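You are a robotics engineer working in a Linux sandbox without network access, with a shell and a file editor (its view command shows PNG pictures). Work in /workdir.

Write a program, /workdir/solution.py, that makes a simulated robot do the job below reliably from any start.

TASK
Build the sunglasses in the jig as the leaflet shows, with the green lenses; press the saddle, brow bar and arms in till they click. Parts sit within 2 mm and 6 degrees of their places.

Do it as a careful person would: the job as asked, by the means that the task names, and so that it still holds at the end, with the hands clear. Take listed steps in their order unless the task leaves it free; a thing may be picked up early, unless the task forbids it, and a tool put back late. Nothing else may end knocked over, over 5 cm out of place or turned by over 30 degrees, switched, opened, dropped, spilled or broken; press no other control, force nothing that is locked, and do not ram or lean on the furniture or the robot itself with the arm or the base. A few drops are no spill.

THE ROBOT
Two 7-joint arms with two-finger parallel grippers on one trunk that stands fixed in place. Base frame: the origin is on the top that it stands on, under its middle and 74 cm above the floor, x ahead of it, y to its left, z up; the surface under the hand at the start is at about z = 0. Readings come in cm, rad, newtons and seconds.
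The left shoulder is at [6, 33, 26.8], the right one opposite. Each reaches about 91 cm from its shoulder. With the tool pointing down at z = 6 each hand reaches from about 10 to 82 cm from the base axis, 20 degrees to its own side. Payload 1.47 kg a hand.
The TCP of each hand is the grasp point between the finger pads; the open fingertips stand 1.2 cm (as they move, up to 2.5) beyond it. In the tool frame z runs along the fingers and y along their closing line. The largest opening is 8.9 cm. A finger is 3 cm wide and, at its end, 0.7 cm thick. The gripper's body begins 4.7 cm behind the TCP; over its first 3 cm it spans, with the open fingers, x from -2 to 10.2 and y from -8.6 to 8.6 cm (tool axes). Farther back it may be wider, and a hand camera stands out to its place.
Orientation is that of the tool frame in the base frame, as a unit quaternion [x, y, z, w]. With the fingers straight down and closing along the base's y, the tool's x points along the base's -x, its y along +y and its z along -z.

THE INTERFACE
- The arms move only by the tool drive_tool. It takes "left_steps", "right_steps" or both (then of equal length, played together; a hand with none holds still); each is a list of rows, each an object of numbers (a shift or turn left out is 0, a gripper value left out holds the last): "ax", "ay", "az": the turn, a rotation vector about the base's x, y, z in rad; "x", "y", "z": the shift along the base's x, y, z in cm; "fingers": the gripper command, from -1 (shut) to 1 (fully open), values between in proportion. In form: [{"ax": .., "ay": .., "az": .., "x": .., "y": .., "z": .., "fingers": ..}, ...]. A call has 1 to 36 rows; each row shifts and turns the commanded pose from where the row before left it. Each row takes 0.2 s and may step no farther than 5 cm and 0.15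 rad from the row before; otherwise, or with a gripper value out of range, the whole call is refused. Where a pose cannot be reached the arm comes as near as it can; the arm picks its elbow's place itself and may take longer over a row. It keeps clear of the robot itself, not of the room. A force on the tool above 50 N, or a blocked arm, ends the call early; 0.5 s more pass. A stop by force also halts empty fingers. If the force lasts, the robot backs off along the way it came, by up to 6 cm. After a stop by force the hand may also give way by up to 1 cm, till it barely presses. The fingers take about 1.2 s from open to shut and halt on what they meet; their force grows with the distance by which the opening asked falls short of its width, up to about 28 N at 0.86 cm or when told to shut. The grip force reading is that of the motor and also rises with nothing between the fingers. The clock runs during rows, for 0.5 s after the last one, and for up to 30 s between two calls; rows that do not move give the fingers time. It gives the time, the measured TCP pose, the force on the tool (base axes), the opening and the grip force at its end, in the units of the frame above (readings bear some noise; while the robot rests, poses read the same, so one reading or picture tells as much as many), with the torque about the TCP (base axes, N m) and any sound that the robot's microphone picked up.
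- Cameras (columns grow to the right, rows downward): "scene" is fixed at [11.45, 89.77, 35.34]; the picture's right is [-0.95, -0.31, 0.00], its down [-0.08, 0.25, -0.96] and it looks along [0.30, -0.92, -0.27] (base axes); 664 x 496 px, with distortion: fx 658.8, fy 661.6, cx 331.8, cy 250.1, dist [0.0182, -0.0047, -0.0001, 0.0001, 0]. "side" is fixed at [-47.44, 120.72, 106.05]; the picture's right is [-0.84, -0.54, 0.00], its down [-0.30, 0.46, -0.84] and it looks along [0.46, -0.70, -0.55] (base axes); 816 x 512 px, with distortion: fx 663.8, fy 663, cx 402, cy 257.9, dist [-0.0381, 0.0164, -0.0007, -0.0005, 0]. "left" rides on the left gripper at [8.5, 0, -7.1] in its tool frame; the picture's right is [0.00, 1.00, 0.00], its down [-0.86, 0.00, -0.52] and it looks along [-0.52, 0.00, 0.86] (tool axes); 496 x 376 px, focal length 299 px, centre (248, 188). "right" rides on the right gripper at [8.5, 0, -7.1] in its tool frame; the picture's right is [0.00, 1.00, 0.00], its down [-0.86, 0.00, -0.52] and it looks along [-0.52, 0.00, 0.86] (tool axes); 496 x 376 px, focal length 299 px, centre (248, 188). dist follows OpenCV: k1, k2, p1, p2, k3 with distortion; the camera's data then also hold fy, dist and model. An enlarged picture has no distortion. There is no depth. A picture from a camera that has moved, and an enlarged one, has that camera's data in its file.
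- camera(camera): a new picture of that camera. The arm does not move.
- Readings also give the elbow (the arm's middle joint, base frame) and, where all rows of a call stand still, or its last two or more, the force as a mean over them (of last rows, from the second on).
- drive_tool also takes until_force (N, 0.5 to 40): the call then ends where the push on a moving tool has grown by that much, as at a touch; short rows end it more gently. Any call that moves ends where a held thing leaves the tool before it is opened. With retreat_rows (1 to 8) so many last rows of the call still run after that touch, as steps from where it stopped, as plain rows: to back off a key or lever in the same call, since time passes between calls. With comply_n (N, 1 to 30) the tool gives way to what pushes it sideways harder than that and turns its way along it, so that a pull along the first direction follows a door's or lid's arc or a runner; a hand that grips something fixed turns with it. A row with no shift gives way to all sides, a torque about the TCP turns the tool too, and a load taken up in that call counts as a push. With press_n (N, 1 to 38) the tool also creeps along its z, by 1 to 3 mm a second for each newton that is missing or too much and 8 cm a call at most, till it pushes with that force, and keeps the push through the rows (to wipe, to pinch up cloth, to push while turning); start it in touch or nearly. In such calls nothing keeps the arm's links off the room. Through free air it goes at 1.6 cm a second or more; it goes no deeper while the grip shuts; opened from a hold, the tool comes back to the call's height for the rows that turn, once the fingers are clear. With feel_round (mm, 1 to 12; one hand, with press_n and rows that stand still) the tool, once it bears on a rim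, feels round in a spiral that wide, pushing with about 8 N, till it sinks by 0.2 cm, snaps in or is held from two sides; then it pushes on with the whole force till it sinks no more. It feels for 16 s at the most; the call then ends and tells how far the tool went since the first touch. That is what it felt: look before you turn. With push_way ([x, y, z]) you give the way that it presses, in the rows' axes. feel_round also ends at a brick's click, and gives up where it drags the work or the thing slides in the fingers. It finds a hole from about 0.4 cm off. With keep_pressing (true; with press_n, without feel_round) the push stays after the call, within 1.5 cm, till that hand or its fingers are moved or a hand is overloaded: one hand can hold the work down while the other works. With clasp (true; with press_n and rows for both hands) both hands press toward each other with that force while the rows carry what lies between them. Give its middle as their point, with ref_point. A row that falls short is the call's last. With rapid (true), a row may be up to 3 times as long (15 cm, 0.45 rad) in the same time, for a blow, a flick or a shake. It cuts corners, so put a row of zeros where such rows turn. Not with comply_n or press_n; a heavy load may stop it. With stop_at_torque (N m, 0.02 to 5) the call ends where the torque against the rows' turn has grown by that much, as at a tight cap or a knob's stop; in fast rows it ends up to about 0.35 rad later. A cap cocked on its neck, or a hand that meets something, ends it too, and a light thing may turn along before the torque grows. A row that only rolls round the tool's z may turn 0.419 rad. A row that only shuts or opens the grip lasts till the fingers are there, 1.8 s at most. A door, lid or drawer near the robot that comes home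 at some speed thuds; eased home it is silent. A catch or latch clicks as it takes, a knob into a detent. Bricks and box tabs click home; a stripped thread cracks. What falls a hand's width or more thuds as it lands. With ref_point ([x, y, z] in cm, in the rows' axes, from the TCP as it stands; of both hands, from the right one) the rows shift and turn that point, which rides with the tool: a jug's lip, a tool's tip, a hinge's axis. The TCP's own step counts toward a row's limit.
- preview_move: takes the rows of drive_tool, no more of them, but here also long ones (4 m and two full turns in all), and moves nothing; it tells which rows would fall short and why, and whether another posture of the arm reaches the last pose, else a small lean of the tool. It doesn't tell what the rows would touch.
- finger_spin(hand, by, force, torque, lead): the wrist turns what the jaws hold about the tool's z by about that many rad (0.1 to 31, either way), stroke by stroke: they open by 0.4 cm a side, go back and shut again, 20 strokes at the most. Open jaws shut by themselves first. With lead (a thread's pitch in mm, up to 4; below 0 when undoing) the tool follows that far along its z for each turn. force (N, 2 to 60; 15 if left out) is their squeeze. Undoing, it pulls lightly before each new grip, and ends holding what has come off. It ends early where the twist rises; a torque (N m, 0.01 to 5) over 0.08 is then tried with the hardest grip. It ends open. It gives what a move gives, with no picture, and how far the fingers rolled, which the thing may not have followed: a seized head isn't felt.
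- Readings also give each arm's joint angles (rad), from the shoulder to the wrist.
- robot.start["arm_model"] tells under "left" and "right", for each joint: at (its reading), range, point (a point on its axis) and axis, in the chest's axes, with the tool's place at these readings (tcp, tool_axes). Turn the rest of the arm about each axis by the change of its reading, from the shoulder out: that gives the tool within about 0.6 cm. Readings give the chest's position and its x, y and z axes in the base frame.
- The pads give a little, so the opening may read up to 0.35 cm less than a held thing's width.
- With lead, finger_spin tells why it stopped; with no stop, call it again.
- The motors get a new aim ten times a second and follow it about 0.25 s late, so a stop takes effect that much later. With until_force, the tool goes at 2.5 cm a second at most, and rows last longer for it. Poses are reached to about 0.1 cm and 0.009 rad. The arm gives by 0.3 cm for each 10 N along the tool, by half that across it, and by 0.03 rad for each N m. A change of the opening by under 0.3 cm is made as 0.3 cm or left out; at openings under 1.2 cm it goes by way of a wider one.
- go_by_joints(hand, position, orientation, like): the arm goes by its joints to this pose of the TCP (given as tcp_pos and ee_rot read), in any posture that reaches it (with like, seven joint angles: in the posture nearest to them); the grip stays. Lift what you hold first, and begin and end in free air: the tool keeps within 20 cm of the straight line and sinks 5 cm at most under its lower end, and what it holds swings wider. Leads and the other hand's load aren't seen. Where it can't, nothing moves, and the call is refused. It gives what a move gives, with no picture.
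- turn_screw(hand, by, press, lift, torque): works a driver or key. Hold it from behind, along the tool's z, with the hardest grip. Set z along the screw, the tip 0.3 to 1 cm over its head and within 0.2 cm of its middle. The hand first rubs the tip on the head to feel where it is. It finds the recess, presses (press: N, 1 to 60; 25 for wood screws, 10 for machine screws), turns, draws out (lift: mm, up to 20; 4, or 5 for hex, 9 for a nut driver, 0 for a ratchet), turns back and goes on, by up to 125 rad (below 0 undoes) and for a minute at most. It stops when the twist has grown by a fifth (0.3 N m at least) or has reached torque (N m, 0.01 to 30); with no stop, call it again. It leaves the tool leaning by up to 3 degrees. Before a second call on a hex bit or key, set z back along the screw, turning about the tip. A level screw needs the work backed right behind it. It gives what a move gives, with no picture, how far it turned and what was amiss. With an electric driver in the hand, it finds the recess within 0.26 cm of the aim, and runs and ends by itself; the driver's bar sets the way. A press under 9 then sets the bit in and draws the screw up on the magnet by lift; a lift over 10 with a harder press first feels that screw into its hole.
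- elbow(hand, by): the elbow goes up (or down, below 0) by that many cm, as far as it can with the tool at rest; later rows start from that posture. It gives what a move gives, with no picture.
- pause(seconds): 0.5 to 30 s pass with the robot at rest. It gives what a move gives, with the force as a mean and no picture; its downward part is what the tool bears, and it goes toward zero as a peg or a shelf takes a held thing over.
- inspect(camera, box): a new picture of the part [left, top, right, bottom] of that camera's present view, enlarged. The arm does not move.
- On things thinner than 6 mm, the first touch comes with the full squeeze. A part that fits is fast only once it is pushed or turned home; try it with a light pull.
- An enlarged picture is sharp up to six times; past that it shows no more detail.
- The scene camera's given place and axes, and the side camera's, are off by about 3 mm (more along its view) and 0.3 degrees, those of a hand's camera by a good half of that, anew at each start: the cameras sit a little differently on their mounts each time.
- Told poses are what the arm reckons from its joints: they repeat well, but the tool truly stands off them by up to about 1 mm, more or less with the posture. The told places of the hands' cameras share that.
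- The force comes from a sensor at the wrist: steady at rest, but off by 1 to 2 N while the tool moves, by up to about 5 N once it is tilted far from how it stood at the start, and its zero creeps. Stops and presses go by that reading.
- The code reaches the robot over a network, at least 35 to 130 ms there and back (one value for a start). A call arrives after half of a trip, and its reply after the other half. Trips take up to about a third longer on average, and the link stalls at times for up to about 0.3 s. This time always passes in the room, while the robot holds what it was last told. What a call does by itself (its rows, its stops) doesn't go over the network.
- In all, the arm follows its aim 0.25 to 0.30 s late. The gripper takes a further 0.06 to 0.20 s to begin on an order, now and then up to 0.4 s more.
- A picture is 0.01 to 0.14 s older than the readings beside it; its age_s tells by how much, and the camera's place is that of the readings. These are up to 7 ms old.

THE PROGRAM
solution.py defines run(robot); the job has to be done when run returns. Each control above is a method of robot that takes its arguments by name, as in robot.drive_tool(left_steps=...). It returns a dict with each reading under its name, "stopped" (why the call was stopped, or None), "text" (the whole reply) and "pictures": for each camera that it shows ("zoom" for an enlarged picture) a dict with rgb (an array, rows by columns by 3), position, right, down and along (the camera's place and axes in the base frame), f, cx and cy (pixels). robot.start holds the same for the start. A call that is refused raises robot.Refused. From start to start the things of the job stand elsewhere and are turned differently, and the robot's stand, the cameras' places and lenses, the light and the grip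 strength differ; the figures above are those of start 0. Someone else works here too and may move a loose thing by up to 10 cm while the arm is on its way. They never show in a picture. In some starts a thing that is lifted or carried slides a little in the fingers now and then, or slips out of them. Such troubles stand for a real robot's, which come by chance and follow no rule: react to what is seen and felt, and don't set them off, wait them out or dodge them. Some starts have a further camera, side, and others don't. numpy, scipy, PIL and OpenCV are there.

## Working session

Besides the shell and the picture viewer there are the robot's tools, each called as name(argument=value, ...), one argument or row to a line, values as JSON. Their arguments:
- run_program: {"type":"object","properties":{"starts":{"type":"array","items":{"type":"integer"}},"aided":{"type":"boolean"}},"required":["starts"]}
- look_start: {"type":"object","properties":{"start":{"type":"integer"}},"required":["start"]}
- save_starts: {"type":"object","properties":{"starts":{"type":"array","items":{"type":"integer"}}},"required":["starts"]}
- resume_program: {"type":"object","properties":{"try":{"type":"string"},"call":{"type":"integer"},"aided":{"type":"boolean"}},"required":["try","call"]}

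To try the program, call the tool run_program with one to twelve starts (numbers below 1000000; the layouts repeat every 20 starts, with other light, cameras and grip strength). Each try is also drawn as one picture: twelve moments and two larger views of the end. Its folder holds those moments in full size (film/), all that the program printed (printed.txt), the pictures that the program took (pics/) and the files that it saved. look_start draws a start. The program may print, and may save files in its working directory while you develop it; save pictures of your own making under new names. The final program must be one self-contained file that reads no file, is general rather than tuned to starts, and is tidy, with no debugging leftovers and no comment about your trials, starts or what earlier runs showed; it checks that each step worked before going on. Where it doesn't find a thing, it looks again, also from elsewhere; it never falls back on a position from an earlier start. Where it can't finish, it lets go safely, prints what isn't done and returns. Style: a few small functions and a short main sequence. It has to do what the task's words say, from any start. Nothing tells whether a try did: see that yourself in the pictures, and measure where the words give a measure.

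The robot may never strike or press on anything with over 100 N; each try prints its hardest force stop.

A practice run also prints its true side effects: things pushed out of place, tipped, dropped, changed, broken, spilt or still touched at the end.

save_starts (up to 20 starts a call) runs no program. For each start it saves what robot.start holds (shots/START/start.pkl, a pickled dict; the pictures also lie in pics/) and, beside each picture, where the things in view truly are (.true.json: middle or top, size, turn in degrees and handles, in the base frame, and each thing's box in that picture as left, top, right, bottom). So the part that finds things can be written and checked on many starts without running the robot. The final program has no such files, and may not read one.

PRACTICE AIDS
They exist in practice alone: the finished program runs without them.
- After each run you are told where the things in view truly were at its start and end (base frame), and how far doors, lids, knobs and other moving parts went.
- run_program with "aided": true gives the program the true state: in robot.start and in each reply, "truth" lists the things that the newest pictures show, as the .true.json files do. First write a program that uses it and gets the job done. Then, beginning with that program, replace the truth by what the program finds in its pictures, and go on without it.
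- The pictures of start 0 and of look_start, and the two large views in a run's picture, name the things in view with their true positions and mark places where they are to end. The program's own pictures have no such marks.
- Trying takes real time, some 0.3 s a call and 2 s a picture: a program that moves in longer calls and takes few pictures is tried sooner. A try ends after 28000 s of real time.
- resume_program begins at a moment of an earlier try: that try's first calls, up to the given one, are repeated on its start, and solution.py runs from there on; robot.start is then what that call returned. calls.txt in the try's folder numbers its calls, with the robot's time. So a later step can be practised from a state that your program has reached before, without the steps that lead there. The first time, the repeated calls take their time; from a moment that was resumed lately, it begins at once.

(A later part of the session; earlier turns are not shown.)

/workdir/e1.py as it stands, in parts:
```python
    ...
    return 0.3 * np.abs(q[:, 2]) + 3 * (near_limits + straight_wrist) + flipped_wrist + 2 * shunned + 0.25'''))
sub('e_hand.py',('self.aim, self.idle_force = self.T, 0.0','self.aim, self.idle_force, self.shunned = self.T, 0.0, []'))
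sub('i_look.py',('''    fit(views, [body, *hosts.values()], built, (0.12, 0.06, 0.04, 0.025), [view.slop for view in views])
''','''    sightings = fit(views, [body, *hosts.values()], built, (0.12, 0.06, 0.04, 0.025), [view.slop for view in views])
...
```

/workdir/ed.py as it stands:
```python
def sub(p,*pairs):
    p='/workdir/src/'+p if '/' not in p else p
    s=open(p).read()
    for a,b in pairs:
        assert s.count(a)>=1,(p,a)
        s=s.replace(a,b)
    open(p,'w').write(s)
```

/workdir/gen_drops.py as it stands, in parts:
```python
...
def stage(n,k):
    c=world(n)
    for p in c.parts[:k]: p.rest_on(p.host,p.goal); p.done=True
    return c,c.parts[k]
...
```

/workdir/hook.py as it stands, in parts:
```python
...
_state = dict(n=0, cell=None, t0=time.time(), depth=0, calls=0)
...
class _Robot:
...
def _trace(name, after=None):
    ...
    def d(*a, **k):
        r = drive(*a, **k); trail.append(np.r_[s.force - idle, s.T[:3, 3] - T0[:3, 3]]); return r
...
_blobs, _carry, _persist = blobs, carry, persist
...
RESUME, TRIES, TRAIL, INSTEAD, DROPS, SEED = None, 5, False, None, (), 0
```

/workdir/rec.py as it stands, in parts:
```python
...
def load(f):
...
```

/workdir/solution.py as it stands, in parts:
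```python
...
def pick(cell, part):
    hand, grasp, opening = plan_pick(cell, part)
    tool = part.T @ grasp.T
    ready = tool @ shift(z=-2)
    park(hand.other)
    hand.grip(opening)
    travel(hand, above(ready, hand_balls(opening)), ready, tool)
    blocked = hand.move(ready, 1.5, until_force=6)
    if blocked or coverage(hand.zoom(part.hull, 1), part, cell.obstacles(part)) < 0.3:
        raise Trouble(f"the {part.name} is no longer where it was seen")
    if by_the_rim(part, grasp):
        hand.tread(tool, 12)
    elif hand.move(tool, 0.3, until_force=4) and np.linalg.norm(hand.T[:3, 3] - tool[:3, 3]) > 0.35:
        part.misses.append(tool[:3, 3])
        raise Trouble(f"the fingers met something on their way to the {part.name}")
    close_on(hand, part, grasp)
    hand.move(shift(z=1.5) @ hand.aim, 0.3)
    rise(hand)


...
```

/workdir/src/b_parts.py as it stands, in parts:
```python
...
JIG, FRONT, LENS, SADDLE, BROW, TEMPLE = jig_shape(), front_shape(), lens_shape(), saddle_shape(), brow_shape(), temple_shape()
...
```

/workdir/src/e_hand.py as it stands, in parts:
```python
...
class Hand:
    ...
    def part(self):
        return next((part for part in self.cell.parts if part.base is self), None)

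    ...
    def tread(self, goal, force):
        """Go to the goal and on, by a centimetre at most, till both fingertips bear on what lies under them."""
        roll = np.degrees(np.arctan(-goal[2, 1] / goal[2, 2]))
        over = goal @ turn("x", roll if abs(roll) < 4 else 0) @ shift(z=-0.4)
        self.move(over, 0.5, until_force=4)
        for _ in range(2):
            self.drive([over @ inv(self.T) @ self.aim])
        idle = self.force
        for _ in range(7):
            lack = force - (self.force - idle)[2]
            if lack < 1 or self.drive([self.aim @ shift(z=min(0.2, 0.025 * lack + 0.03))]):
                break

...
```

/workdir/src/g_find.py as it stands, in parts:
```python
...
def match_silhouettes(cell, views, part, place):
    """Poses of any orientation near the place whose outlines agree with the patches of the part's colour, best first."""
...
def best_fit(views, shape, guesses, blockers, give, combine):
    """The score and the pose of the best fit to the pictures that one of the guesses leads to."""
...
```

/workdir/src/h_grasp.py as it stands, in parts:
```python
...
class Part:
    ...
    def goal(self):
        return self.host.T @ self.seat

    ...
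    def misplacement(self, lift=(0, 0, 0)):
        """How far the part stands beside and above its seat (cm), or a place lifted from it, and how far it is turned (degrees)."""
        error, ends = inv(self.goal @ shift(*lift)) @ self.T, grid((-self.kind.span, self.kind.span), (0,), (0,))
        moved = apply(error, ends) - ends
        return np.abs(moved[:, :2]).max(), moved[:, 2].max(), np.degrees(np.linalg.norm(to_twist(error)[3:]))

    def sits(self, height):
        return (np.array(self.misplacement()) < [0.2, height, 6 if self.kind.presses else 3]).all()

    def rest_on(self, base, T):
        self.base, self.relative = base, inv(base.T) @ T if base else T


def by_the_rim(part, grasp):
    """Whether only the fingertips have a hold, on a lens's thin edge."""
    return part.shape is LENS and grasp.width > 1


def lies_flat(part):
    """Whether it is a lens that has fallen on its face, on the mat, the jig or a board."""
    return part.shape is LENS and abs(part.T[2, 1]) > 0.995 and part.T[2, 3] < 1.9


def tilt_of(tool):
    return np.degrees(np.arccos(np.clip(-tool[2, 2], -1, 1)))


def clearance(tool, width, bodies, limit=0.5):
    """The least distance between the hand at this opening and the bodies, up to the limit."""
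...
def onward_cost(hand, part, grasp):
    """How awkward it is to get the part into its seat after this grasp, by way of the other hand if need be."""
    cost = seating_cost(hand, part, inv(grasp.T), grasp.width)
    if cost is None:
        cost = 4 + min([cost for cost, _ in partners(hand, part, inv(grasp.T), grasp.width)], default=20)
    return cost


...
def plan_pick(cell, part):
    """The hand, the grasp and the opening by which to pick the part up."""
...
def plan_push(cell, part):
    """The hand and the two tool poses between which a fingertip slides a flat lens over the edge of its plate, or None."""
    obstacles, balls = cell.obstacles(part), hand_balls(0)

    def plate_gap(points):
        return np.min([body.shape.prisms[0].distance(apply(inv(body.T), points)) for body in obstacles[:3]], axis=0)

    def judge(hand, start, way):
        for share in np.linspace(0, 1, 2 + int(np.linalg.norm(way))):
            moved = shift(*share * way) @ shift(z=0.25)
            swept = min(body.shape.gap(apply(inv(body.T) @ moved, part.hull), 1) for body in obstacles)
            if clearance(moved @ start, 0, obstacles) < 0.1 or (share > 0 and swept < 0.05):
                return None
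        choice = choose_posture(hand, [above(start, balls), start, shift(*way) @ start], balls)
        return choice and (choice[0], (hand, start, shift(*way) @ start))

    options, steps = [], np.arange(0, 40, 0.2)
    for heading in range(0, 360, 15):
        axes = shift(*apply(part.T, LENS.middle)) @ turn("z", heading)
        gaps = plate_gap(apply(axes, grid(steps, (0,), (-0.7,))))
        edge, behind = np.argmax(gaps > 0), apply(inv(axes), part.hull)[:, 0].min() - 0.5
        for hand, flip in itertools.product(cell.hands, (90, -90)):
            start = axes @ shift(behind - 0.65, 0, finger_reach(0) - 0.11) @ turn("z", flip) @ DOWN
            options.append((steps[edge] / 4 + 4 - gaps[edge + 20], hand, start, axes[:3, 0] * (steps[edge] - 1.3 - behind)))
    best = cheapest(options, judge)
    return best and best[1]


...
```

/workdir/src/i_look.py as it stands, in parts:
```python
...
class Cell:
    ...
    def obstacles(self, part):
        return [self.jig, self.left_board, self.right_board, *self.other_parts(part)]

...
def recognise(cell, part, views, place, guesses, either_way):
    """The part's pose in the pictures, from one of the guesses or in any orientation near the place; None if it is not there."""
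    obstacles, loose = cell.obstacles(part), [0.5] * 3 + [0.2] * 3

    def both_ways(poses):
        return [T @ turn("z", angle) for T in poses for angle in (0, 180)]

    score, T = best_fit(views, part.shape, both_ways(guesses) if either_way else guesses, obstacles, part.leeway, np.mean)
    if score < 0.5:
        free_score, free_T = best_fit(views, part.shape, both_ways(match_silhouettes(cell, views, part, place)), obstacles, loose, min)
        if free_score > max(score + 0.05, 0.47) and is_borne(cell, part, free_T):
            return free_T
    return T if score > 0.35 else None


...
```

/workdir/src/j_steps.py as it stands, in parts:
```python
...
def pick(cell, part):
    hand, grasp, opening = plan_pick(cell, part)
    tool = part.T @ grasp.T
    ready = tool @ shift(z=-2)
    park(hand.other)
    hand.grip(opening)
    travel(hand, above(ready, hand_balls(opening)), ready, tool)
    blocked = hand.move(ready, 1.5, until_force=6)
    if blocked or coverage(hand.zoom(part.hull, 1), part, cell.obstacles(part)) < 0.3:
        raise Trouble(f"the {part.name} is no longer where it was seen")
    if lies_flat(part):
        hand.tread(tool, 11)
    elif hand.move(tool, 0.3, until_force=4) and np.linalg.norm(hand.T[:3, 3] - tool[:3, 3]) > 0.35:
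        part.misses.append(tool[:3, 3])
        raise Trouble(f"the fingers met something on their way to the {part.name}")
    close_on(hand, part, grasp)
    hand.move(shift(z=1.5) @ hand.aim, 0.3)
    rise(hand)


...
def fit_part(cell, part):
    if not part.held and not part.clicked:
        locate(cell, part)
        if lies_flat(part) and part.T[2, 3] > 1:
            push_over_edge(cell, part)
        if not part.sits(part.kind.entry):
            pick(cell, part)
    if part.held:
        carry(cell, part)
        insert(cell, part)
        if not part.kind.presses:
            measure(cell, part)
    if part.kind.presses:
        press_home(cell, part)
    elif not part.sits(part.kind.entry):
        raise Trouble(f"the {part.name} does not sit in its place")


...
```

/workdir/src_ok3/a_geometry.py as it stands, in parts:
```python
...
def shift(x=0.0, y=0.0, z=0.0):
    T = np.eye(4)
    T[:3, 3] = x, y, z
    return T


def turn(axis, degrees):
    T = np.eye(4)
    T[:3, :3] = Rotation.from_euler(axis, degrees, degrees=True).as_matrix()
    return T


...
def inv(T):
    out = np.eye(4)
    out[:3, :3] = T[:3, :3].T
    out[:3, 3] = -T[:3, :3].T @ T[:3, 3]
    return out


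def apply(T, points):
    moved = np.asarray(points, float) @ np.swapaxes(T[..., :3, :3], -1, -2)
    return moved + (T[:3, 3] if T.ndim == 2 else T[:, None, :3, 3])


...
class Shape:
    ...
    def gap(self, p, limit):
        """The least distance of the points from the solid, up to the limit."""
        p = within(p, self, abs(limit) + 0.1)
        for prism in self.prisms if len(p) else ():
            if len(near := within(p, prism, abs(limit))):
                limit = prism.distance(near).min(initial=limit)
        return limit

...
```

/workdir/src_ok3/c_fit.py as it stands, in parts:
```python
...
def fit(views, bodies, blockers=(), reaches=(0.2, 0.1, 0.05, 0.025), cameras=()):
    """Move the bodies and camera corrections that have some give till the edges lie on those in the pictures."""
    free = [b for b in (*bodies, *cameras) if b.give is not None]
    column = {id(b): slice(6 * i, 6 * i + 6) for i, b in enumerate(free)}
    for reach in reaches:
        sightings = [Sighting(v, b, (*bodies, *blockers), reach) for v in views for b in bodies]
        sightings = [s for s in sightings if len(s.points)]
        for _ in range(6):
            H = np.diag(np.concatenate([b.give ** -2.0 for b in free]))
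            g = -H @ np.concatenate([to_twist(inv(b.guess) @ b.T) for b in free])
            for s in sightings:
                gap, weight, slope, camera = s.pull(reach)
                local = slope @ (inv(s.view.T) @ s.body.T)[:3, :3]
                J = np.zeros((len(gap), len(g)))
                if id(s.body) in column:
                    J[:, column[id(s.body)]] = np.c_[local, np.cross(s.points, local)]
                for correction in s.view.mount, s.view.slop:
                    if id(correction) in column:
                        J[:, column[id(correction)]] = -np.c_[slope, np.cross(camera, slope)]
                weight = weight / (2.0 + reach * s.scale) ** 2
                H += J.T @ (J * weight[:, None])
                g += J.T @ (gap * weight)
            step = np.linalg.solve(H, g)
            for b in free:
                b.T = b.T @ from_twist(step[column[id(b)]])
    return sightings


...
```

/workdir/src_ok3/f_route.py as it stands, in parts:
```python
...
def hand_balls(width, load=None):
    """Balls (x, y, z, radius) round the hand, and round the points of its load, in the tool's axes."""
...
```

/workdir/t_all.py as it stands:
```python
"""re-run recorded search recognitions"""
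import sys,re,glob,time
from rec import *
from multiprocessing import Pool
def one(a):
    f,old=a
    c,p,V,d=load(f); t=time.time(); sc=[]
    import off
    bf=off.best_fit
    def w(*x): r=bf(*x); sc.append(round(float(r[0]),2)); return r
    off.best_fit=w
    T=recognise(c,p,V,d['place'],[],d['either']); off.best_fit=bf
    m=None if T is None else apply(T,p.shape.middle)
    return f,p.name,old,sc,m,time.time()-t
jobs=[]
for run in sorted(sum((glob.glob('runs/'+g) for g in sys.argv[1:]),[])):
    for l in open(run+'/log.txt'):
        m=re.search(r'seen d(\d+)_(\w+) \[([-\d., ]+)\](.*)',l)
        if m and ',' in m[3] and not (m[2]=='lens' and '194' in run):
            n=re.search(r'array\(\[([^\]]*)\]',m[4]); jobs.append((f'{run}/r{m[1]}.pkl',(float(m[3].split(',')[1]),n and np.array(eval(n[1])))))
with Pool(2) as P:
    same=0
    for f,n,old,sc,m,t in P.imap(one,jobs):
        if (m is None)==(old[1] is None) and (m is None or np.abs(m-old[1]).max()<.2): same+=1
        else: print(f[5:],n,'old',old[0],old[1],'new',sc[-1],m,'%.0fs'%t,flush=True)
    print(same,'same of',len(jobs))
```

View /workdir/v/a.png

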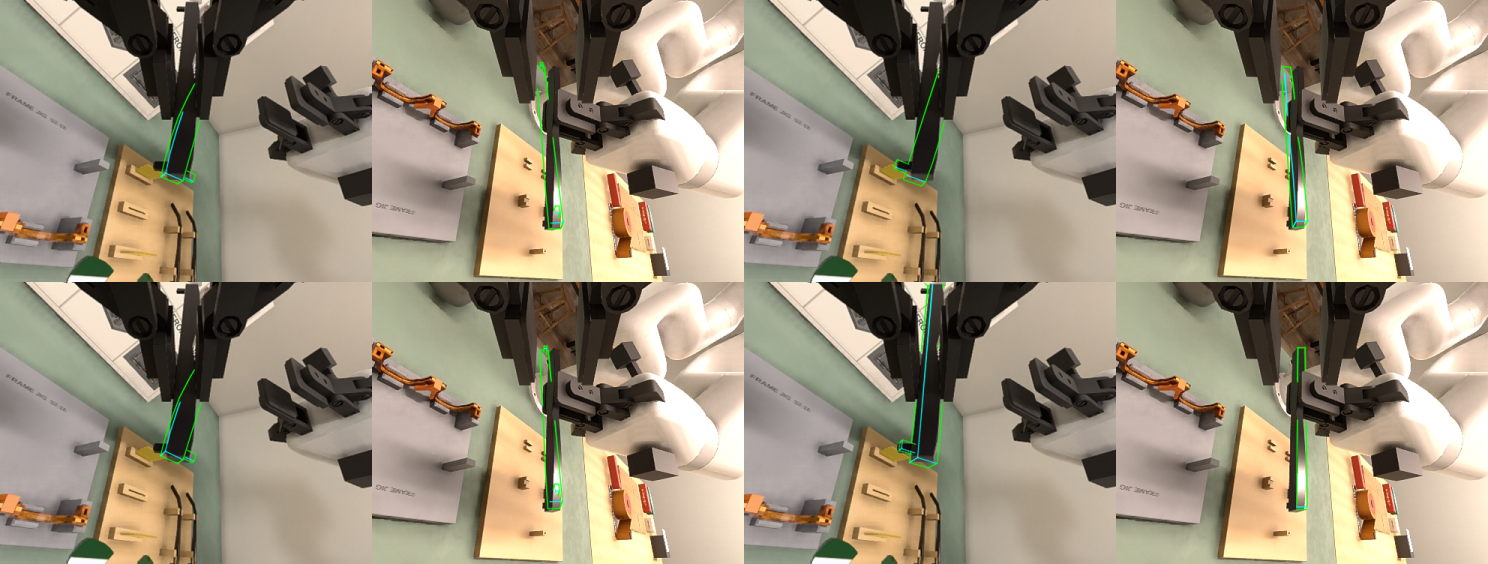

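```bash
cd /workdir && python - <<'EOF'
from ed import sub
sub('i_look.py',("""        free_score, free_T = best_fit(views, part.shape, both_ways(match_silhouettes(cell, views, part, place)), obstacles, loose, min)
""","""        guesses = guesses + both_ways(match_silhouettes(cell, views, part, place))
        free_score, free_T = best_fit(views, part.shape, guesses, obstacles, loose, min)
"""))
sub('h_grasp.py',("""        return (np.array(self.misplacement()) < [0.2, height, 6 if self.kind.presses else 3]).all()
""","""        beside, over, turned = self.misplacement()
        return beside < 0.2 and -0.25 < over < height and turned < (6 if self.kind.presses else 3)
"""))
EOF
sed -i "s/T=recognise(c,p,V,d\['place'\],\[\],d\['either'\])/T=recognise(c,p,V,d['place'],d['guesses'],d['either'])/" t_all.py
export OMP_NUM_THREADS=1 OPENBLAS_NUM_THREADS=1 && time python t_all.py "044_*" "043_*"; cat t_dr.py
```

```text
044_start180/r081.pkl green lens old 0.0 None new 0.73 [29.7   4.97  3.69] 1s
044_start180/r099.pkl green lens old 0.0 None new 0.66 [29.18  5.06  4.24] 1s
044_start180/r131.pkl nose saddle old 0.0 None new 0.8 [35.09 -3.26 15.33] 0s
044_start180/r133.pkl nose saddle old 0.0 [35.31 -3.23 15.26] new 0.75 [35.04 -3.45 15.19] 0s
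044_start180/r169.pkl temple arm old 0.43 [39.96 -1.39 -3.63] new 0.77 [36.29 -1.23  1.64] 1s
044_start187/r030.pkl green lens old 0.4 [28.99 -5.32  0.97] new 0.39 None 2s
044_start189/r054.pkl brow bar old 0.39 None new 0.69 [32.06 14.53  1.69] 2s
044_start189/r059.pkl brow bar old 0.58 [31.94 14.23  2.23] new 0.59 [32.06 14.51  1.64] 2s
044_start189/r081.pkl temple arm old 0.29 None new 0.7 [31.38  0.01  4.38] 2s
044_start189/r091.pkl temple arm old 0.41 [ 69.93 -25.57   0.33] new 0.68 None 2s
79 same of 89
from gen_drops import *
seed=int(sys.argv[1]); D=pickle.load(open('v/drops%d.pkl'%seed,'rb'))
for i,(n,k,T) in enumerate(D):
    if len(sys.argv)>2 and str(i) not in sys.argv[2:]: continue
    c,p=stage(n,k); p.rest_on(c.table,T); t=time.time(); z=apply(T,p.shape.points)[:,2]
    try:
        h,g,o=plan_pick(c,p); gi=next((j for j,x in enumerate(p.kind.grasps) if x is g),-1); tool=T@g.T
        r='%s g%d w%.2f o%.1f tilt %.0f gap %.2f on %.1f'%(h.side[0],gi,g.width,o-g.width,tilt_of(tool),clearance(shift(z=.15)@tool,o,c.obstacles(p)),onward_cost(h,p,g))
    except Trouble as e: r='NONE'
    print(seed,i,p.name.split()[-1],np.round(apply(inv(c.jig.T)@T,p.shape.middle)[:2]),'z %.1f..%.1f'%(z.min(),z.max()),r,'%.0fs'%(time.time()-t),flush=True)
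real	0m56.153s
user	1m38.278s
sys	0m9.393s
```

```bash
cd /workdir && cat > t_dl.py <<'EOF'
from gen_drops import *
for seed in 1,2:
  D=pickle.load(open('v/drops%d.pkl'%seed,'rb'))
  for i,(n,k,T) in enumerate(D):
    if k not in (1,2): continue
    c,p=stage(n,k); p.rest_on(c.table,T); t=time.time(); z=apply(T,p.shape.points)[:,2]; m=apply(T,LENS.middle)
    if lies_flat(p) and T[2,3]>1:
        r=plan_push(c,p); r='push '+('NONE' if r is None else '%s %s'%(r[0].side[0],(r[2]-r[1])[:2,3].round()))
    else:
      try:
        h,g,o=plan_pick(c,p); gi=next((j for j,x in enumerate(p.kind.grasps) if x is g),-1); tool=T@g.T
        r='%s g%d w%.1f tilt %.0f on %.0f'%(h.side[0],gi//2,g.width,tilt_of(tool),onward_cost(h,p,g))
      except Trouble as e: r='NONE'
    print(np.round(apply(inv(c.jig.T),m)[:2]).astype(int),'z %.1f..%.1f'%(z.min(),z.max()),r,'%.0fs'%(time.time()-t),end=' || ' if k==1 else '\n',flush=True)
EOF
python t_dl.py
```

```text
[  9 -10] z -0.0..1.5 r g-1 w0.2 tilt 20 on 24 7s || [10 -1] z 0.0..2.3 r g-1 w3.8 tilt 0 on 24 1s
[  5 -11] z -0.0..0.2 r g-1 w5.2 tilt 0 on 6 1s || [-3 -3] z 1.3..2.8 l g-1 w5.2 tilt 0 on 5 1s
[10 -5] z -0.0..3.3 r g13 w5.0 tilt 17 on 4 0s || [11 -2] z 0.0..2.0 l g7 w5.0 tilt 24 on 4 1s
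[10 -7] z -0.0..1.9 r g8 w5.0 tilt 17 on 4 0s || [ 6 -5] z 4.8..6.3 r g4 w5.0 tilt 15 on 4 3s
[ 13 -13] z -0.0..0.2 r g-1 w5.1 tilt 0 on 4 1s || [19  2] z 1.2..2.6 r g-1 w5.0 tilt 0 on 4 1s
[  5 -11] z -0.0..0.2 l g-1 w5.0 tilt 0 on 4 3s || [ 3 -6] z 5.2..6.2 r g9 w5.0 tilt 12 on 4 4s
[13 -5] z -0.0..0.2 r g-1 w5.1 tilt 0 on 4 1s || [-6 -5] z 1.6..6.3 l g12 w5.0 tilt 45 on 4 1s
[ 4 -1] z 1.3..1.5 push NONE 1s || [-1 -4] z 1.3..2.6 l g13 w5.0 tilt 14 on 4 2s
[ 1 -7] z 1.3..5.5 l g7 w5.0 tilt 39 on 4 1s || [ 1 -5] z 1.3..6.4 l g-1 w5.2 tilt 0 on 6 1s
[21 -9] z 1.2..2.6 r g7 w5.0 tilt 13 on 4 1s || [ 8 -4] z 1.3..5.1 r g-1 w5.0 tilt 0 on 24 1s
[  5 -11] z -0.0..0.2 l g-1 w5.2 tilt 0 on 5 1s || [ 9 -9] z -0.0..1.8 r g-1 w3.8 tilt 0 on 24 1s
[ 13 -10] z 0.0..2.2 r g-1 w4.8 tilt 0 on 24 1s || [12 -7] z 0.0..1.7 r g13 w5.0 tilt 47 on 4 0s
[ 12 -10] z -0.0..0.2 r g7 w5.0 tilt 30 on 4 1s || [ 7 -7] z 1.3..6.1 r g-1 w3.9 tilt 0 on 24 1s
[20 -7] z 2.3..5.6 r g4 w5.0 tilt 49 on 4 1s || [-1 -1] z 1.3..1.5 push l [10. -6.] 1s
[ 9 -8] z -0.0..1.7 r g8 w5.0 tilt 9 on 4 1s || [-5 -2] z 1.3..1.5 push l [2. 6.] 0s
[ 20 -12] z 0.9..2.6 r g10 w5.0 tilt 16 on 4 2s || [12  4] z -0.0..0.2 r g-1 w5.1 tilt 0 on 4 1s
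[-3 -8] z -0.0..2.7 l g13 w5.0 tilt 9 on 4 1s || [ 1 -5] z 2.8..7.0 l g12 w5.0 tilt 40 on 4 1s
[ 21 -11] z 1.2..2.6 r g12 w5.0 tilt 27 on 4 1s || [-8 -8] z 0.5..5.5 l g-1 w0.3 tilt 20 on 6 1s
[ 10 -13] z -0.0..0.2 l g8 w5.0 tilt 30 on 5 0s || [ 1 -3] z 1.3..1.5 push NONE 1s
[ 23 -15] z 1.2..1.4 push NONE 0s || [7 2] z 1.3..1.5 push NONE 0s
[17 -9] z 1.2..2.6 r g-1 w3.8 tilt 0 on 24 2s || [11 -2] z -0.0..2.0 r g-1 w3.9 tilt 28 on 24 1s
[  9 -10] z -0.0..0.2 r g13 w5.0 tilt 30 on 5 0s || [ 4 -5] z 1.3..5.4 r g-1 w5.1 tilt 0 on 24 14s
[ 17 -13] z 2.2..2.6 l g4 w5.0 tilt 2 on 4 2s || [11  3] z -0.0..1.7 r g-1 w5.1 tilt 0 on 5 0s
[ 7 -5] z 1.3..5.8 r g-1 w4.2 tilt 20 on 7 2s || [ 7 -5] z 1.3..5.7 r g-1 w0.3 tilt 28 on 7 1s
[12 -5] z -0.0..5.1 r g-1 w0.3 tilt 0 on 24 0s || [6 0] z 1.3..1.5 push l [ 0. -6.] 0s
[14 -7] z 0.0..1.9 r g-1 w4.5 tilt 0 on 24 2s || [ 5 -6] z 4.8..6.2 r g12 w5.0 tilt 27 on 4 1s
[ 12 -10] z -0.0..0.2 r g-1 w5.2 tilt 0 on 6 1s || [9 4] z 1.3..1.5 push r [6. 1.] 0s
[10 -7] z -0.0..2.0 r g7 w5.0 tilt 11 on 4 1s || [ 1 -6] z 1.3..6.1 r g-1 w0.2 tilt 28 on 5 16s
[10 -8] z -0.0..1.7 r g13 w5.0 tilt 15 on 4 1s || [ 2 -9] z 0.0..2.7 r g12 w5.0 tilt 11 on 4 1s
[ 1 -5] z 1.3..5.9 r g-1 w3.8 tilt 0 on 24 0s || [14 -1] z -0.0..2.5 r g-1 w3.8 tilt 20 on 24 2s
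```

```bash
cd /workdir && python - <<'EOF'
from ed import sub
sub('h_grasp.py',
("""            swept = min(body.shape.gap(apply(inv(body.T) @ moved, part.hull), 1) for body in obstacles)
            if clearance(moved @ start, 0, obstacles) < 0.1 or (share > 0 and swept < 0.05):
""","""            swept = min(body.shape.gap(apply(inv(body.T) @ moved, core), 1) for body in obstacles)
            if min(swept, clearance(moved @ start, 0, obstacles)) < 0.05:
"""),
("""    obstacles, balls = cell.obstacles(part), hand_balls(0)

    def plate_gap""","""    obstacles, balls, middle = cell.obstacles(part), hand_balls(0), apply(part.T, LENS.middle)
    core = middle + 0.7 * (apply(part.T, LENS.points[::4]) - middle)

    def plate_gap"""),
("axes = shift(*apply(part.T, LENS.middle)) @ turn(\"z\", heading)","axes = shift(*middle) @ turn(\"z\", heading)"),
("[:, 0].min() - 0.5\n","[:, 0].min() - 0.35\n"),
('''def lies_flat(part):
    """Whether it is a lens that has fallen on its face, on the mat, the jig or a board."""
    return part.shape is LENS and abs(part.T[2, 1]) > 0.995 and part.T[2, 3] < 1.9
''','''def flat_on_a_plate(part):
    """Whether it is a lens that lies on its face on the jig or a board, where the fingertips would skid off its edge."""
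    return part.shape is LENS and abs(part.T[2, 1]) > 0.995 and 1 < part.T[2, 3] < 1.9
'''))
sub('j_steps.py',("    if lies_flat(part):\n        hand.tread","    if by_the_rim(part, grasp):\n        hand.tread"),("if lies_flat(part) and part.T[2, 3] > 1:","if flat_on_a_plate(part):"))
sub('e_hand.py',("""        for _ in range(7):
            lack = force - (self.force - idle)[2]
""","""        for _ in range(6):
            lack = force - (idle - self.force) @ goal[:3, 2]
"""),("Go to the goal and on, by a centimetre at most, till both fingertips bear on what lies under them.","Go to the goal and a little farther, till the fingertips bear on what lies under them."))
EOF
sed -i 's/if lies_flat(p) and T\[2,3\]>1:/if not flat_on_a_plate(p): continue\n    if 1:/' t_dl.py; python t_dl.py
cat > x_lens8.txt <<'EOF'
class Done(Exception): pass
def INSTEAD(c):
    global DROPS,SEED
    p=next(x for x in c.parts if not x.done); _state['part']=p; k=c.parts.index(p)
    global insert
    def insert(c,p): raise Done
    for n in range(ROUNDS):
        DROPS=(k,); SEED=n+S0; _state['dropped']=[]; p.misses=[]; c0=_state['calls']; print('-- round',n)
        try: _persist(c,fit_part,p,tries=10)
        except Done: print('   OK',_state['calls']-c0)
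        except Trouble: print('   FAILED'); break
        else: print('   fell in'); break
_trace('push_over_edge')
EOF
ls runs/044_start18{0,9}/state*.pkl runs/043_start160/state*.pkl runs/043_start162/state*.pkl| tr '\n' ' ' | sed 's/runs.04._start//g'; grep "=====" runs/043_start160/log.txt runs/043_start162/log.txt | grep lens
```

```text
[ 4 -1] z 1.3..1.5 push l [ 0. 16.] 0s || [-1 -1] z 1.3..1.5 push l [ 0. 11.] 0s
[-5 -2] z 1.3..1.5 push l [2. 6.] 0s
[ 1 -3] z 1.3..1.5 push NONE 1s
[ 23 -15] z 1.2..1.4 push l [0. 6.] 0s || [7 2] z 1.3..1.5 push NONE 1s
[6 0] z 1.3..1.5 push l [-3. -5.] 0s
[9 4] z 1.3..1.5 push r [5. 1.] 0s
160/state111.pkl 160/state146.pkl 160/state183.pkl 160/state249.pkl 160/state306.pkl 160/state35.pkl 160/state356.pkl 160/state72.pkl 162/state108.pkl 162/state142.pkl 162/state203.pkl 162/state263.pkl 162/state316.pkl 162/state36.pkl 162/state70.pkl 180/state109.pkl 180/state127.pkl 180/state146.pkl 180/state163.pkl 180/state180.pkl 180/state226.pkl 180/state249.pkl 180/state295.pkl 180/state345.pkl 180/state36.pkl 180/state395.pkl 180/state445.pkl 180/state493.pkl 180/state512.pkl 180/state540.pkl 180/state55.pkl 180/state607.pkl 180/state626.pkl 180/state718.pkl 180/state737.pkl 180/state800.pkl 180/state819.pkl 180/state845.pkl 180/state847.pkl 180/state849.pkl 180/state851.pkl 180/state88.pkl 189/state116.pkl 189/state135.pkl 189/state154.pkl 189/state179.pkl 189/state196.pkl 189/state219.pkl 189/state235.pkl 189/state254.pkl 189/state271.pkl 189/state288.pkl 189/state304.pkl 189/state324.pkl 189/state35.pkl 189/state381.pkl 189/state400.pkl 189/state443.pkl 189/state488.pkl 189/state507.pkl 189/state54.pkl 189/state558.pkl 189/state577.pkl 189/state639.pkl 189/state641.pkl 189/state643.pkl 189/state645.pkl 189/state93.pkl runs/043_start160/log.txt: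  113/ 115 #72  ===== green lens state 72
runs/043_start160/log.txt:  163/ 161 #111  ===== green lens state 111
runs/043_start162/log.txt:  105/ 115 #70  ===== green lens state 70
runs/043_start162/log.txt:  153/ 158 #108  ===== green lens state 108
```

```bash
cd /workdir && ls && wc -l src/*.py && cat build.py && cat hook.py && cat x_lens8.txt
```

```text
__pycache__
build.py
collect.py
dev.py
ds.py
e1.py
ed.py
gen_drops.py
hook.py
lg.sh
meas.py
mont.py
off.py
pics
pl.sh
pr.sh
rec.py
runs
shots
show.py
solution.py
src
src_ok1
src_ok2
src_ok3
start0
t_a.py
t_all.py
t_arm.py
t_arm2.py
t_board.py
t_col.py
t_dark.py
t_dl.py
t_dr.py
t_find.py
t_frame.py
t_green.py
t_green2.py
t_hand.py
t_jig.py
t_jig2.py
t_lens.py
t_lens2.py
t_lg.py
t_m.py
t_m2.py
t_mount.py
t_mount2.py
t_p.py
t_p2.py
t_pd.py
t_plan.py
t_poses.py
t_q.py
t_r.py
t_sil.py
t_st.py
t_sv.py
t_wb.py
three.txt
tr.py
two.txt
v
vis.py
x_lens.txt
x_lens2.txt
x_lens3.txt
x_lens4.txt
x_lens5.txt
x_lens6.txt
x_lens7.txt
x_lens8.txt
x_press.txt
xp.py
  199 src/a_geometry.py
  104 src/b_parts.py
  185 src/c_fit.py
   70 src/d_arm.py
  148 src/e_hand.py
  207 src/f_route.py
  146 src/g_find.py
  298 src/h_grasp.py
  208 src/i_look.py
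  234 src/j_steps.py
 1799 total
import glob,sys
s=''.join(open(f).read() for f in sorted(glob.glob('/workdir/src/[a-z]_*.py')))
if len(sys.argv)>1:
    s+=open('/workdir/hook.py').read()+''.join(a+'\n' for a in sys.argv[2:])
open('/workdir/solution.py','w').write(s); compile(s,'solution.py','exec'); print(len(s.split('\n')),'lines')


# ================================================================ DEV HOOK
import pickle, time, os, traceback
np.set_printoptions(precision=2, suppress=True, linewidth=200)
_state = dict(n=0, cell=None, t0=time.time(), depth=0, calls=0)
def tw(T):
    v = to_twist(T); return np.r_[v[:3], np.degrees(v[3:])]
def log(*a):
    c = _state['cell']
    with open('log.txt', 'a') as f: print('%5.0f/%4.0f #%d' % (c.now['time'], time.time() - _state['t0'], _state['calls']), ' ' * _state['depth'], *a, file=f)
def draw(view, bodies, blockers=(), k=1.5):
    im = cv2.resize(view.rgb[..., ::-1], None, fx=k, fy=k, interpolation=cv2.INTER_CUBIC)
    for b in bodies:
        s = Sighting(view, b, (*bodies, *blockers), 0.02)
        if not len(s.points): continue
        for uv, n, c in zip(s.uv, s.normal, s.contour):
            t = n[::-1] * [1, -1]; p = (uv + .5) * k - .5
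            cv2.line(im, tuple(np.round((p - 1.5 * t) * 16).astype(int)), tuple(np.round((p + 1.5 * t) * 16).astype(int)), (0, 255, 0) if c else (255, 255, 0), 1, cv2.LINE_AA, 4)
    return im[::-1, ::-1].copy()
class _Robot:
    def __init__(s, r): s.r = r; s.start = r.start; s.Refused = r.Refused
    def __getattr__(s, name):
        def f(**a):
            try: out = getattr(s.r, name)(**a)
            except s.r.Refused as e:
                log('REFUSED', name, str(e)[:60], *([np.array(_state['cell'].now[a['hand'] + '_tcp_pos']), np.array(_state['cell'].now[a['hand'] + '_joint angles']), '->', np.array(a['position']), np.array(a['like'])] if 'like' in a else [])); raise
            _state['calls'] += 1
            if out.get('truth'): _state['truth'] = out['truth']
            if name not in ('camera', 'inspect'):
                extra = [l for l in out['text'].split('\n') if l and not re.match(r'(left|right|chest|time|hardest|stops so)', l)]
                if extra or 'press_n' in a:
                    sd = a.get('hand') or ('left' if 'left_steps' in a else 'right')
                    log('>>', name, {k: v for k, v in a.items() if k in ('press_n', 'until_force', 'feel_round')}, ' | '.join(extra).replace('the commanded pose', 'cp').replace('the force on the tool changed by as much as was asked', 'FORCE')[:170], np.array(out[sd + '_tcp_pos']), np.array(out[sd + '_ft_force']))
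            return out
        return f
def _trace(name, after=None):
    f = globals()[name]
    def g(*a, **k):
        part = next((x for x in a if isinstance(x, Part)), None)
        log(name, part.name if part else ''); _state['depth'] += 1
        try: r = f(*a, **k)
        finally: _state['depth'] -= 1
        if after: after(r, *a, **k)
        return r
    globals()[name] = g
def _gname(part, g): return 'grasp %d w%.2f' % (next((i for i, x in enumerate(part.kind.grasps) if x is g), -1), g.width)
_trace('survey', lambda r, c: log(' jig', tw(c.jig.T)[[0, 1, 5]], 'L', tw(c.left_board.T)[[0, 1, 5]], 'R', tw(c.right_board.T)[[0, 1, 5]], 'leaf', tw(c.leaflet.T)[[0, 1, 5]], c.right_wall, c.far_wall))
_trace('calibrate', lambda r, c: log(' mounts', *[tw(h.mount.T) for h in c.hands]))
_trace('stock_take', lambda r, c: log(' green', [round(l.relative[1, 3], 1) for l in c.lenses]))
_trace('plan_pick', lambda r, c, p: log(' ', r[0].side, _gname(p, r[1]), 'open %.2f tilt %.0f' % (r[2], tilt_of(p.T @ r[1].T))))
_trace('plan_hand_over', lambda r, g, p: log(' ', r and (_gname(p, r[0]), r[1][:3, 3], r[1][:3, 2], r[3][:3, 2])))
_trace('close_on', lambda r, h, p, g: log('  width', h.width))
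for _n in 'locate hand_over put_down carry insert press let_go'.split(): _trace(_n)
_best_fit, _recognise, _measure, _go_and_face, _settle, _coverage, _fit_part = best_fit, recognise, measure, go_and_face, Hand.settle, coverage, fit_part
def best_fit(*a):
    r = _best_fit(*a); _state['scores'].append(round(float(r[0]), 2)); return r
def _save(tag, views, bodies, blockers):
    _state['n'] += 1; name = 'd%03d_%s' % (_state['n'], tag)
    cv2.imwrite(name + '.jpg', np.hstack([draw(v, bodies, blockers) for v in views]), [1, 85]); return name
def _keep(cell, part, views, name, **more):
    vs = [dict(png=cv2.imencode('.png', v.rgb)[1], f=v.f, centre=v.centre, told=v.told, cast=v.cast, mount=v.mount.T, hands=[(round(h.width, 1), h.T) for h in cell.hands] if not hasattr(v, 'hs') else v.hs) for v in views]
    _dump(cell, name + '.pkl', views=vs, part=cell.parts.index(part), truth=_state.get('truth'), **more)
_View_init = View.__init__
def _vi(s, *a):
    _View_init(s, *a); s.hs = [(round(h.width, 1), h.T) for h in _state['cell'].hands]
View.__init__ = _vi
def recognise(cell, part, views, place, guesses, either):
    _state['scores'] = []; _state['views'] = views
    _keep(cell, part, views, 'r%03d' % (_state['n'] + 1), place=place, guesses=guesses, either=either)
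    T = _recognise(cell, part, views, place, guesses, either)
    if not _state.get('measuring') or T is None:
        name = _save(part.name.split()[-1], views, [Body(part.shape, T)] if T is not None else [Body(part.shape, g) for g in guesses[:1]], cell.obstacles(part))
        log('seen', name, _state['scores'], 'NONE' if T is None else (apply(T, part.shape.middle), 'low %.2f' % apply(T, part.shape.points)[:, 2].min(), tw(inv(part.T) @ T) if guesses else ''))
    return T
_fit = fit
def fit(views, bodies, *a, **k):
    r = _fit(views, bodies, *a, **k)
    if _state.get('measuring') and len(bodies) > 1:
        def sup(s):
            gap, weight, _, _ = s.pull(0.03)
            return '%.2f/%d' % ((weight / (1 + (gap / max(0.025 * s.scale, 1)) ** 2))[s.contour].sum() / (s.contour.sum() + 1e-9), s.contour.sum())
        _state['host'] = ' | '.join(' '.join(sup(s) for s in r if s.body is b) for b in bodies[1:])
    return r
def measure(cell, part, first=False, views=None):
    before, jig = part.T, cell.jig.T; _state['measuring'] = True
    try: _measure(cell, part, first, views)
    except Trouble: log('meas failed', _state['scores'], _state.get('host')); raise
    finally: _state['measuring'] = False
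    name = _save(part.name.split()[-1], _state['views'], [part, *{cell.jig, part.host}], [p for p in cell.parts if p.done])
    log('meas', name, _state['scores'], 'moved', tw(inv(before) @ part.T), 'vs seat', tw(inv(part.goal) @ part.T), 'jig', tw(inv(jig) @ cell.jig.T)[[0, 1, 2, 5]], _state.get('host'))
def go_and_face(hand, points, headings, *a, **k):
    r = _go_and_face(hand, points, headings, *a, **k)
    if k.get('sink'): log('observer', hand.side, np.round(headings), r, 'tilt %.0f' % tilt_of(hand.T))
    return r
def _settle2(s, goal, point):
    n = _state['calls']; _settle(s, goal, point); log('settle', _state['calls'] - n, (apply(s.T @ inv(goal), point) - point)[0])
Hand.settle = _settle2
_push = Hand.push
def _push2(s, force, depth, idle):
    T0, trail, drive = s.T, [], s.drive
    def d(*a, **k):
        r = drive(*a, **k); trail.append(np.r_[s.force - idle, s.T[:3, 3] - T0[:3, 3]]); return r
    s.drive = d
    try: _push(s, force, depth, idle)
    finally: del s.drive
    t = np.array(trail); log('push', len(t), 'fz max %.1f last %.1f lat max %.1f' % (t[:, 2].max(), t[-1, 2], np.hypot(t[:, 0], t[:, 1]).max()), 'moved', s.T[:3, 3] - T0[:3, 3])
    if TRAIL and force > 10: print(t)
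Hand.push = _push2
def coverage(view, body, blockers):
    r = _coverage(view, body, blockers)
    if isinstance(body, Part): log('coverage %.2f' % r, _save('ready', [view], [body], blockers))
    return r
def _dump(cell, name, **more):
    idx = {id(x): i for i, x in enumerate(_things(cell))}
    pickle.dump(dict(**more, hands=[(h.T, h.joints, h.width) for h in cell.hands], T=[b.T for b in _things(cell)[:4]] + [cell.leaflet.T], walls=(cell.right_wall, cell.far_wall), mounts=[h.mount.T for h in cell.hands], casts=[h.cast for h in cell.hands],
                     aims=[h.aim for h in cell.hands], parts=[(idx.get(id(p.base)), p.relative, p.clicked, p.done) for p in cell.parts + cell.spares]), open(name, 'wb'))
def _things(c): return [c.table, c.jig, c.left_board, c.right_board, *c.hands, *c.parts]
def _load(cell, name):
    d = pickle.load(open(name, 'rb'))
    for b, T in zip(_things(cell)[:4], d['T']): b.T = T
    cell.leaflet = Body(LEAFLET, d['T'][4]); cell.right_wall, cell.far_wall = d['walls']
    cell.spares = [Part('spare lens', LENS_KIND, None, None) for _ in range(2)]
    for h, m, a in zip(cell.hands, d['mounts'], d['aims']): h.mount.T = m; h.aim = a
    for h, k in zip(cell.hands, d.get('casts', (0, 0))): h.cast = k
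    for p, (b, rel, cl, dn) in zip(cell.parts + cell.spares, d['parts']): p.base, p.relative, p.clicked, p.done = None if b is None else _things(cell)[b], rel, cl, dn
def fit_part(cell, part):
    _state['part'] = part; _dump(cell, 'state%d.pkl' % _state['calls']); log('=====', part.name, 'state', _state['calls'])
    try: return _fit_part(cell, part)
    except Trouble as e:
        log('!!!!! TROUBLE', e); raise
_Cell, _run = Cell, run
class Cell(_Cell):
    def __init__(s, robot):
        robot = _Robot(robot)
        if 'arm_model' not in robot.start: robot.start = dict(robot.start, arm_model=pickle.load(open('/workdir/shots/0/start.pkl', 'rb'))['arm_model'])
        _Cell.__init__(s, robot); _state['cell'] = s
def run(robot):
    try:
        if robot.start['time'] == 0 or not RESUME: return _run(robot)
        cell = Cell(robot); _load(cell, '/workdir/runs/%s/state%d.pkl' % RESUME[:2]); _state['calls'] = RESUME[1]
        if INSTEAD:
            for h in cell.hands: h.aim = h.T
            return INSTEAD(cell)
        for part in [p for p in cell.parts if not p.done][:RESUME[2]]:
            persist(cell, fit_part, part, tries=TRIES)
            part.rest_on(part.host, part.T if part is cell.front else part.goal); part.done = True
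        park_both(cell)
    except Exception:
        traceback.print_exc(file=__import__('sys').stdout)
    finally:
        log('END', [int(p.done) for p in _state['cell'].parts]); print('END', [int(p.done) for p in _state['cell'].parts], _state['calls'], 'calls', _state['cell'].clicks, 'clicks')
_blobs, _carry, _persist = blobs, carry, persist
def blobs(view, mask, shape):
    r = _blobs(view, mask, shape); c = _state['cell']; _state['n'] += 1
    _keep(c, _state['part'] if 'part' in _state else c.front, [view], 'b%03d' % _state['n'])
    log('blobs b%03d' % _state['n'], np.round(np.array(r[:4]).reshape(-1, 3)[:, :2]).astype(int).tolist()); return r
def carry(cell, part):
    k = cell.parts.index(part); _state['part'] = part
    if k in DROPS and k not in _state.setdefault('dropped', []):
        _state['dropped'].append(k); h = part.base
        rng = np.random.default_rng([SEED, k, int(abs(cell.robot.start['left_tcp_pos'][0]) * 100)]); share = rng.random() ** 0.7
        park(h.other); poses = seat_poses(part, part.relative)
        choice = seating_cost(h, part, part.relative, h.width) is not None and choose_posture(h, poses, present_balls(h), other_arm(h))
        if choice:
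            q = h.joints + share * (choice[1] - h.joints); T = h.chain.forward(q)[0][0]
            with contextlib.suppress(Trouble): travel(h, above(shift(*rng.normal(0, 1.5, 2)) @ T, present_balls(h)))
        log('INJECT drop at', apply(part.T, part.shape.middle)); part.rest_on(None, part.T); h.grip(h.width + 1.0); h.drive([h.aim] * 3)
        raise Trouble(f"injected drop of {part.name}")
    return _carry(cell, part)
def persist(cell, step, *a, tries=10):
    try: return _persist(cell, step, *a, tries=min(tries, TRIES))
    except Trouble:
        if not DROPS or step is not fit_part or a[0] is cell.front: raise
        log('GAVE UP', a[0].name); print('GAVE UP', a[0].name); clear_away(cell); cell.parts[cell.parts.index(a[0])].seat = shift(0, 0, -50)
RESUME, TRIES, TRAIL, INSTEAD, DROPS, SEED = None, 5, False, None, (), 0
class Done(Exception): pass
def INSTEAD(c):
    global DROPS,SEED
    p=next(x for x in c.parts if not x.done); _state['part']=p; k=c.parts.index(p)
    global insert
    def insert(c,p): raise Done
    for n in range(ROUNDS):
        DROPS=(k,); SEED=n+S0; _state['dropped']=[]; p.misses=[]; c0=_state['calls']; print('-- round',n)
        try: _persist(c,fit_part,p,tries=10)
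        except Done: print('   OK',_state['calls']-c0)
        except Trouble: print('   FAILED'); break
        else: print('   fell in'); break
_trace('push_over_edge')
```

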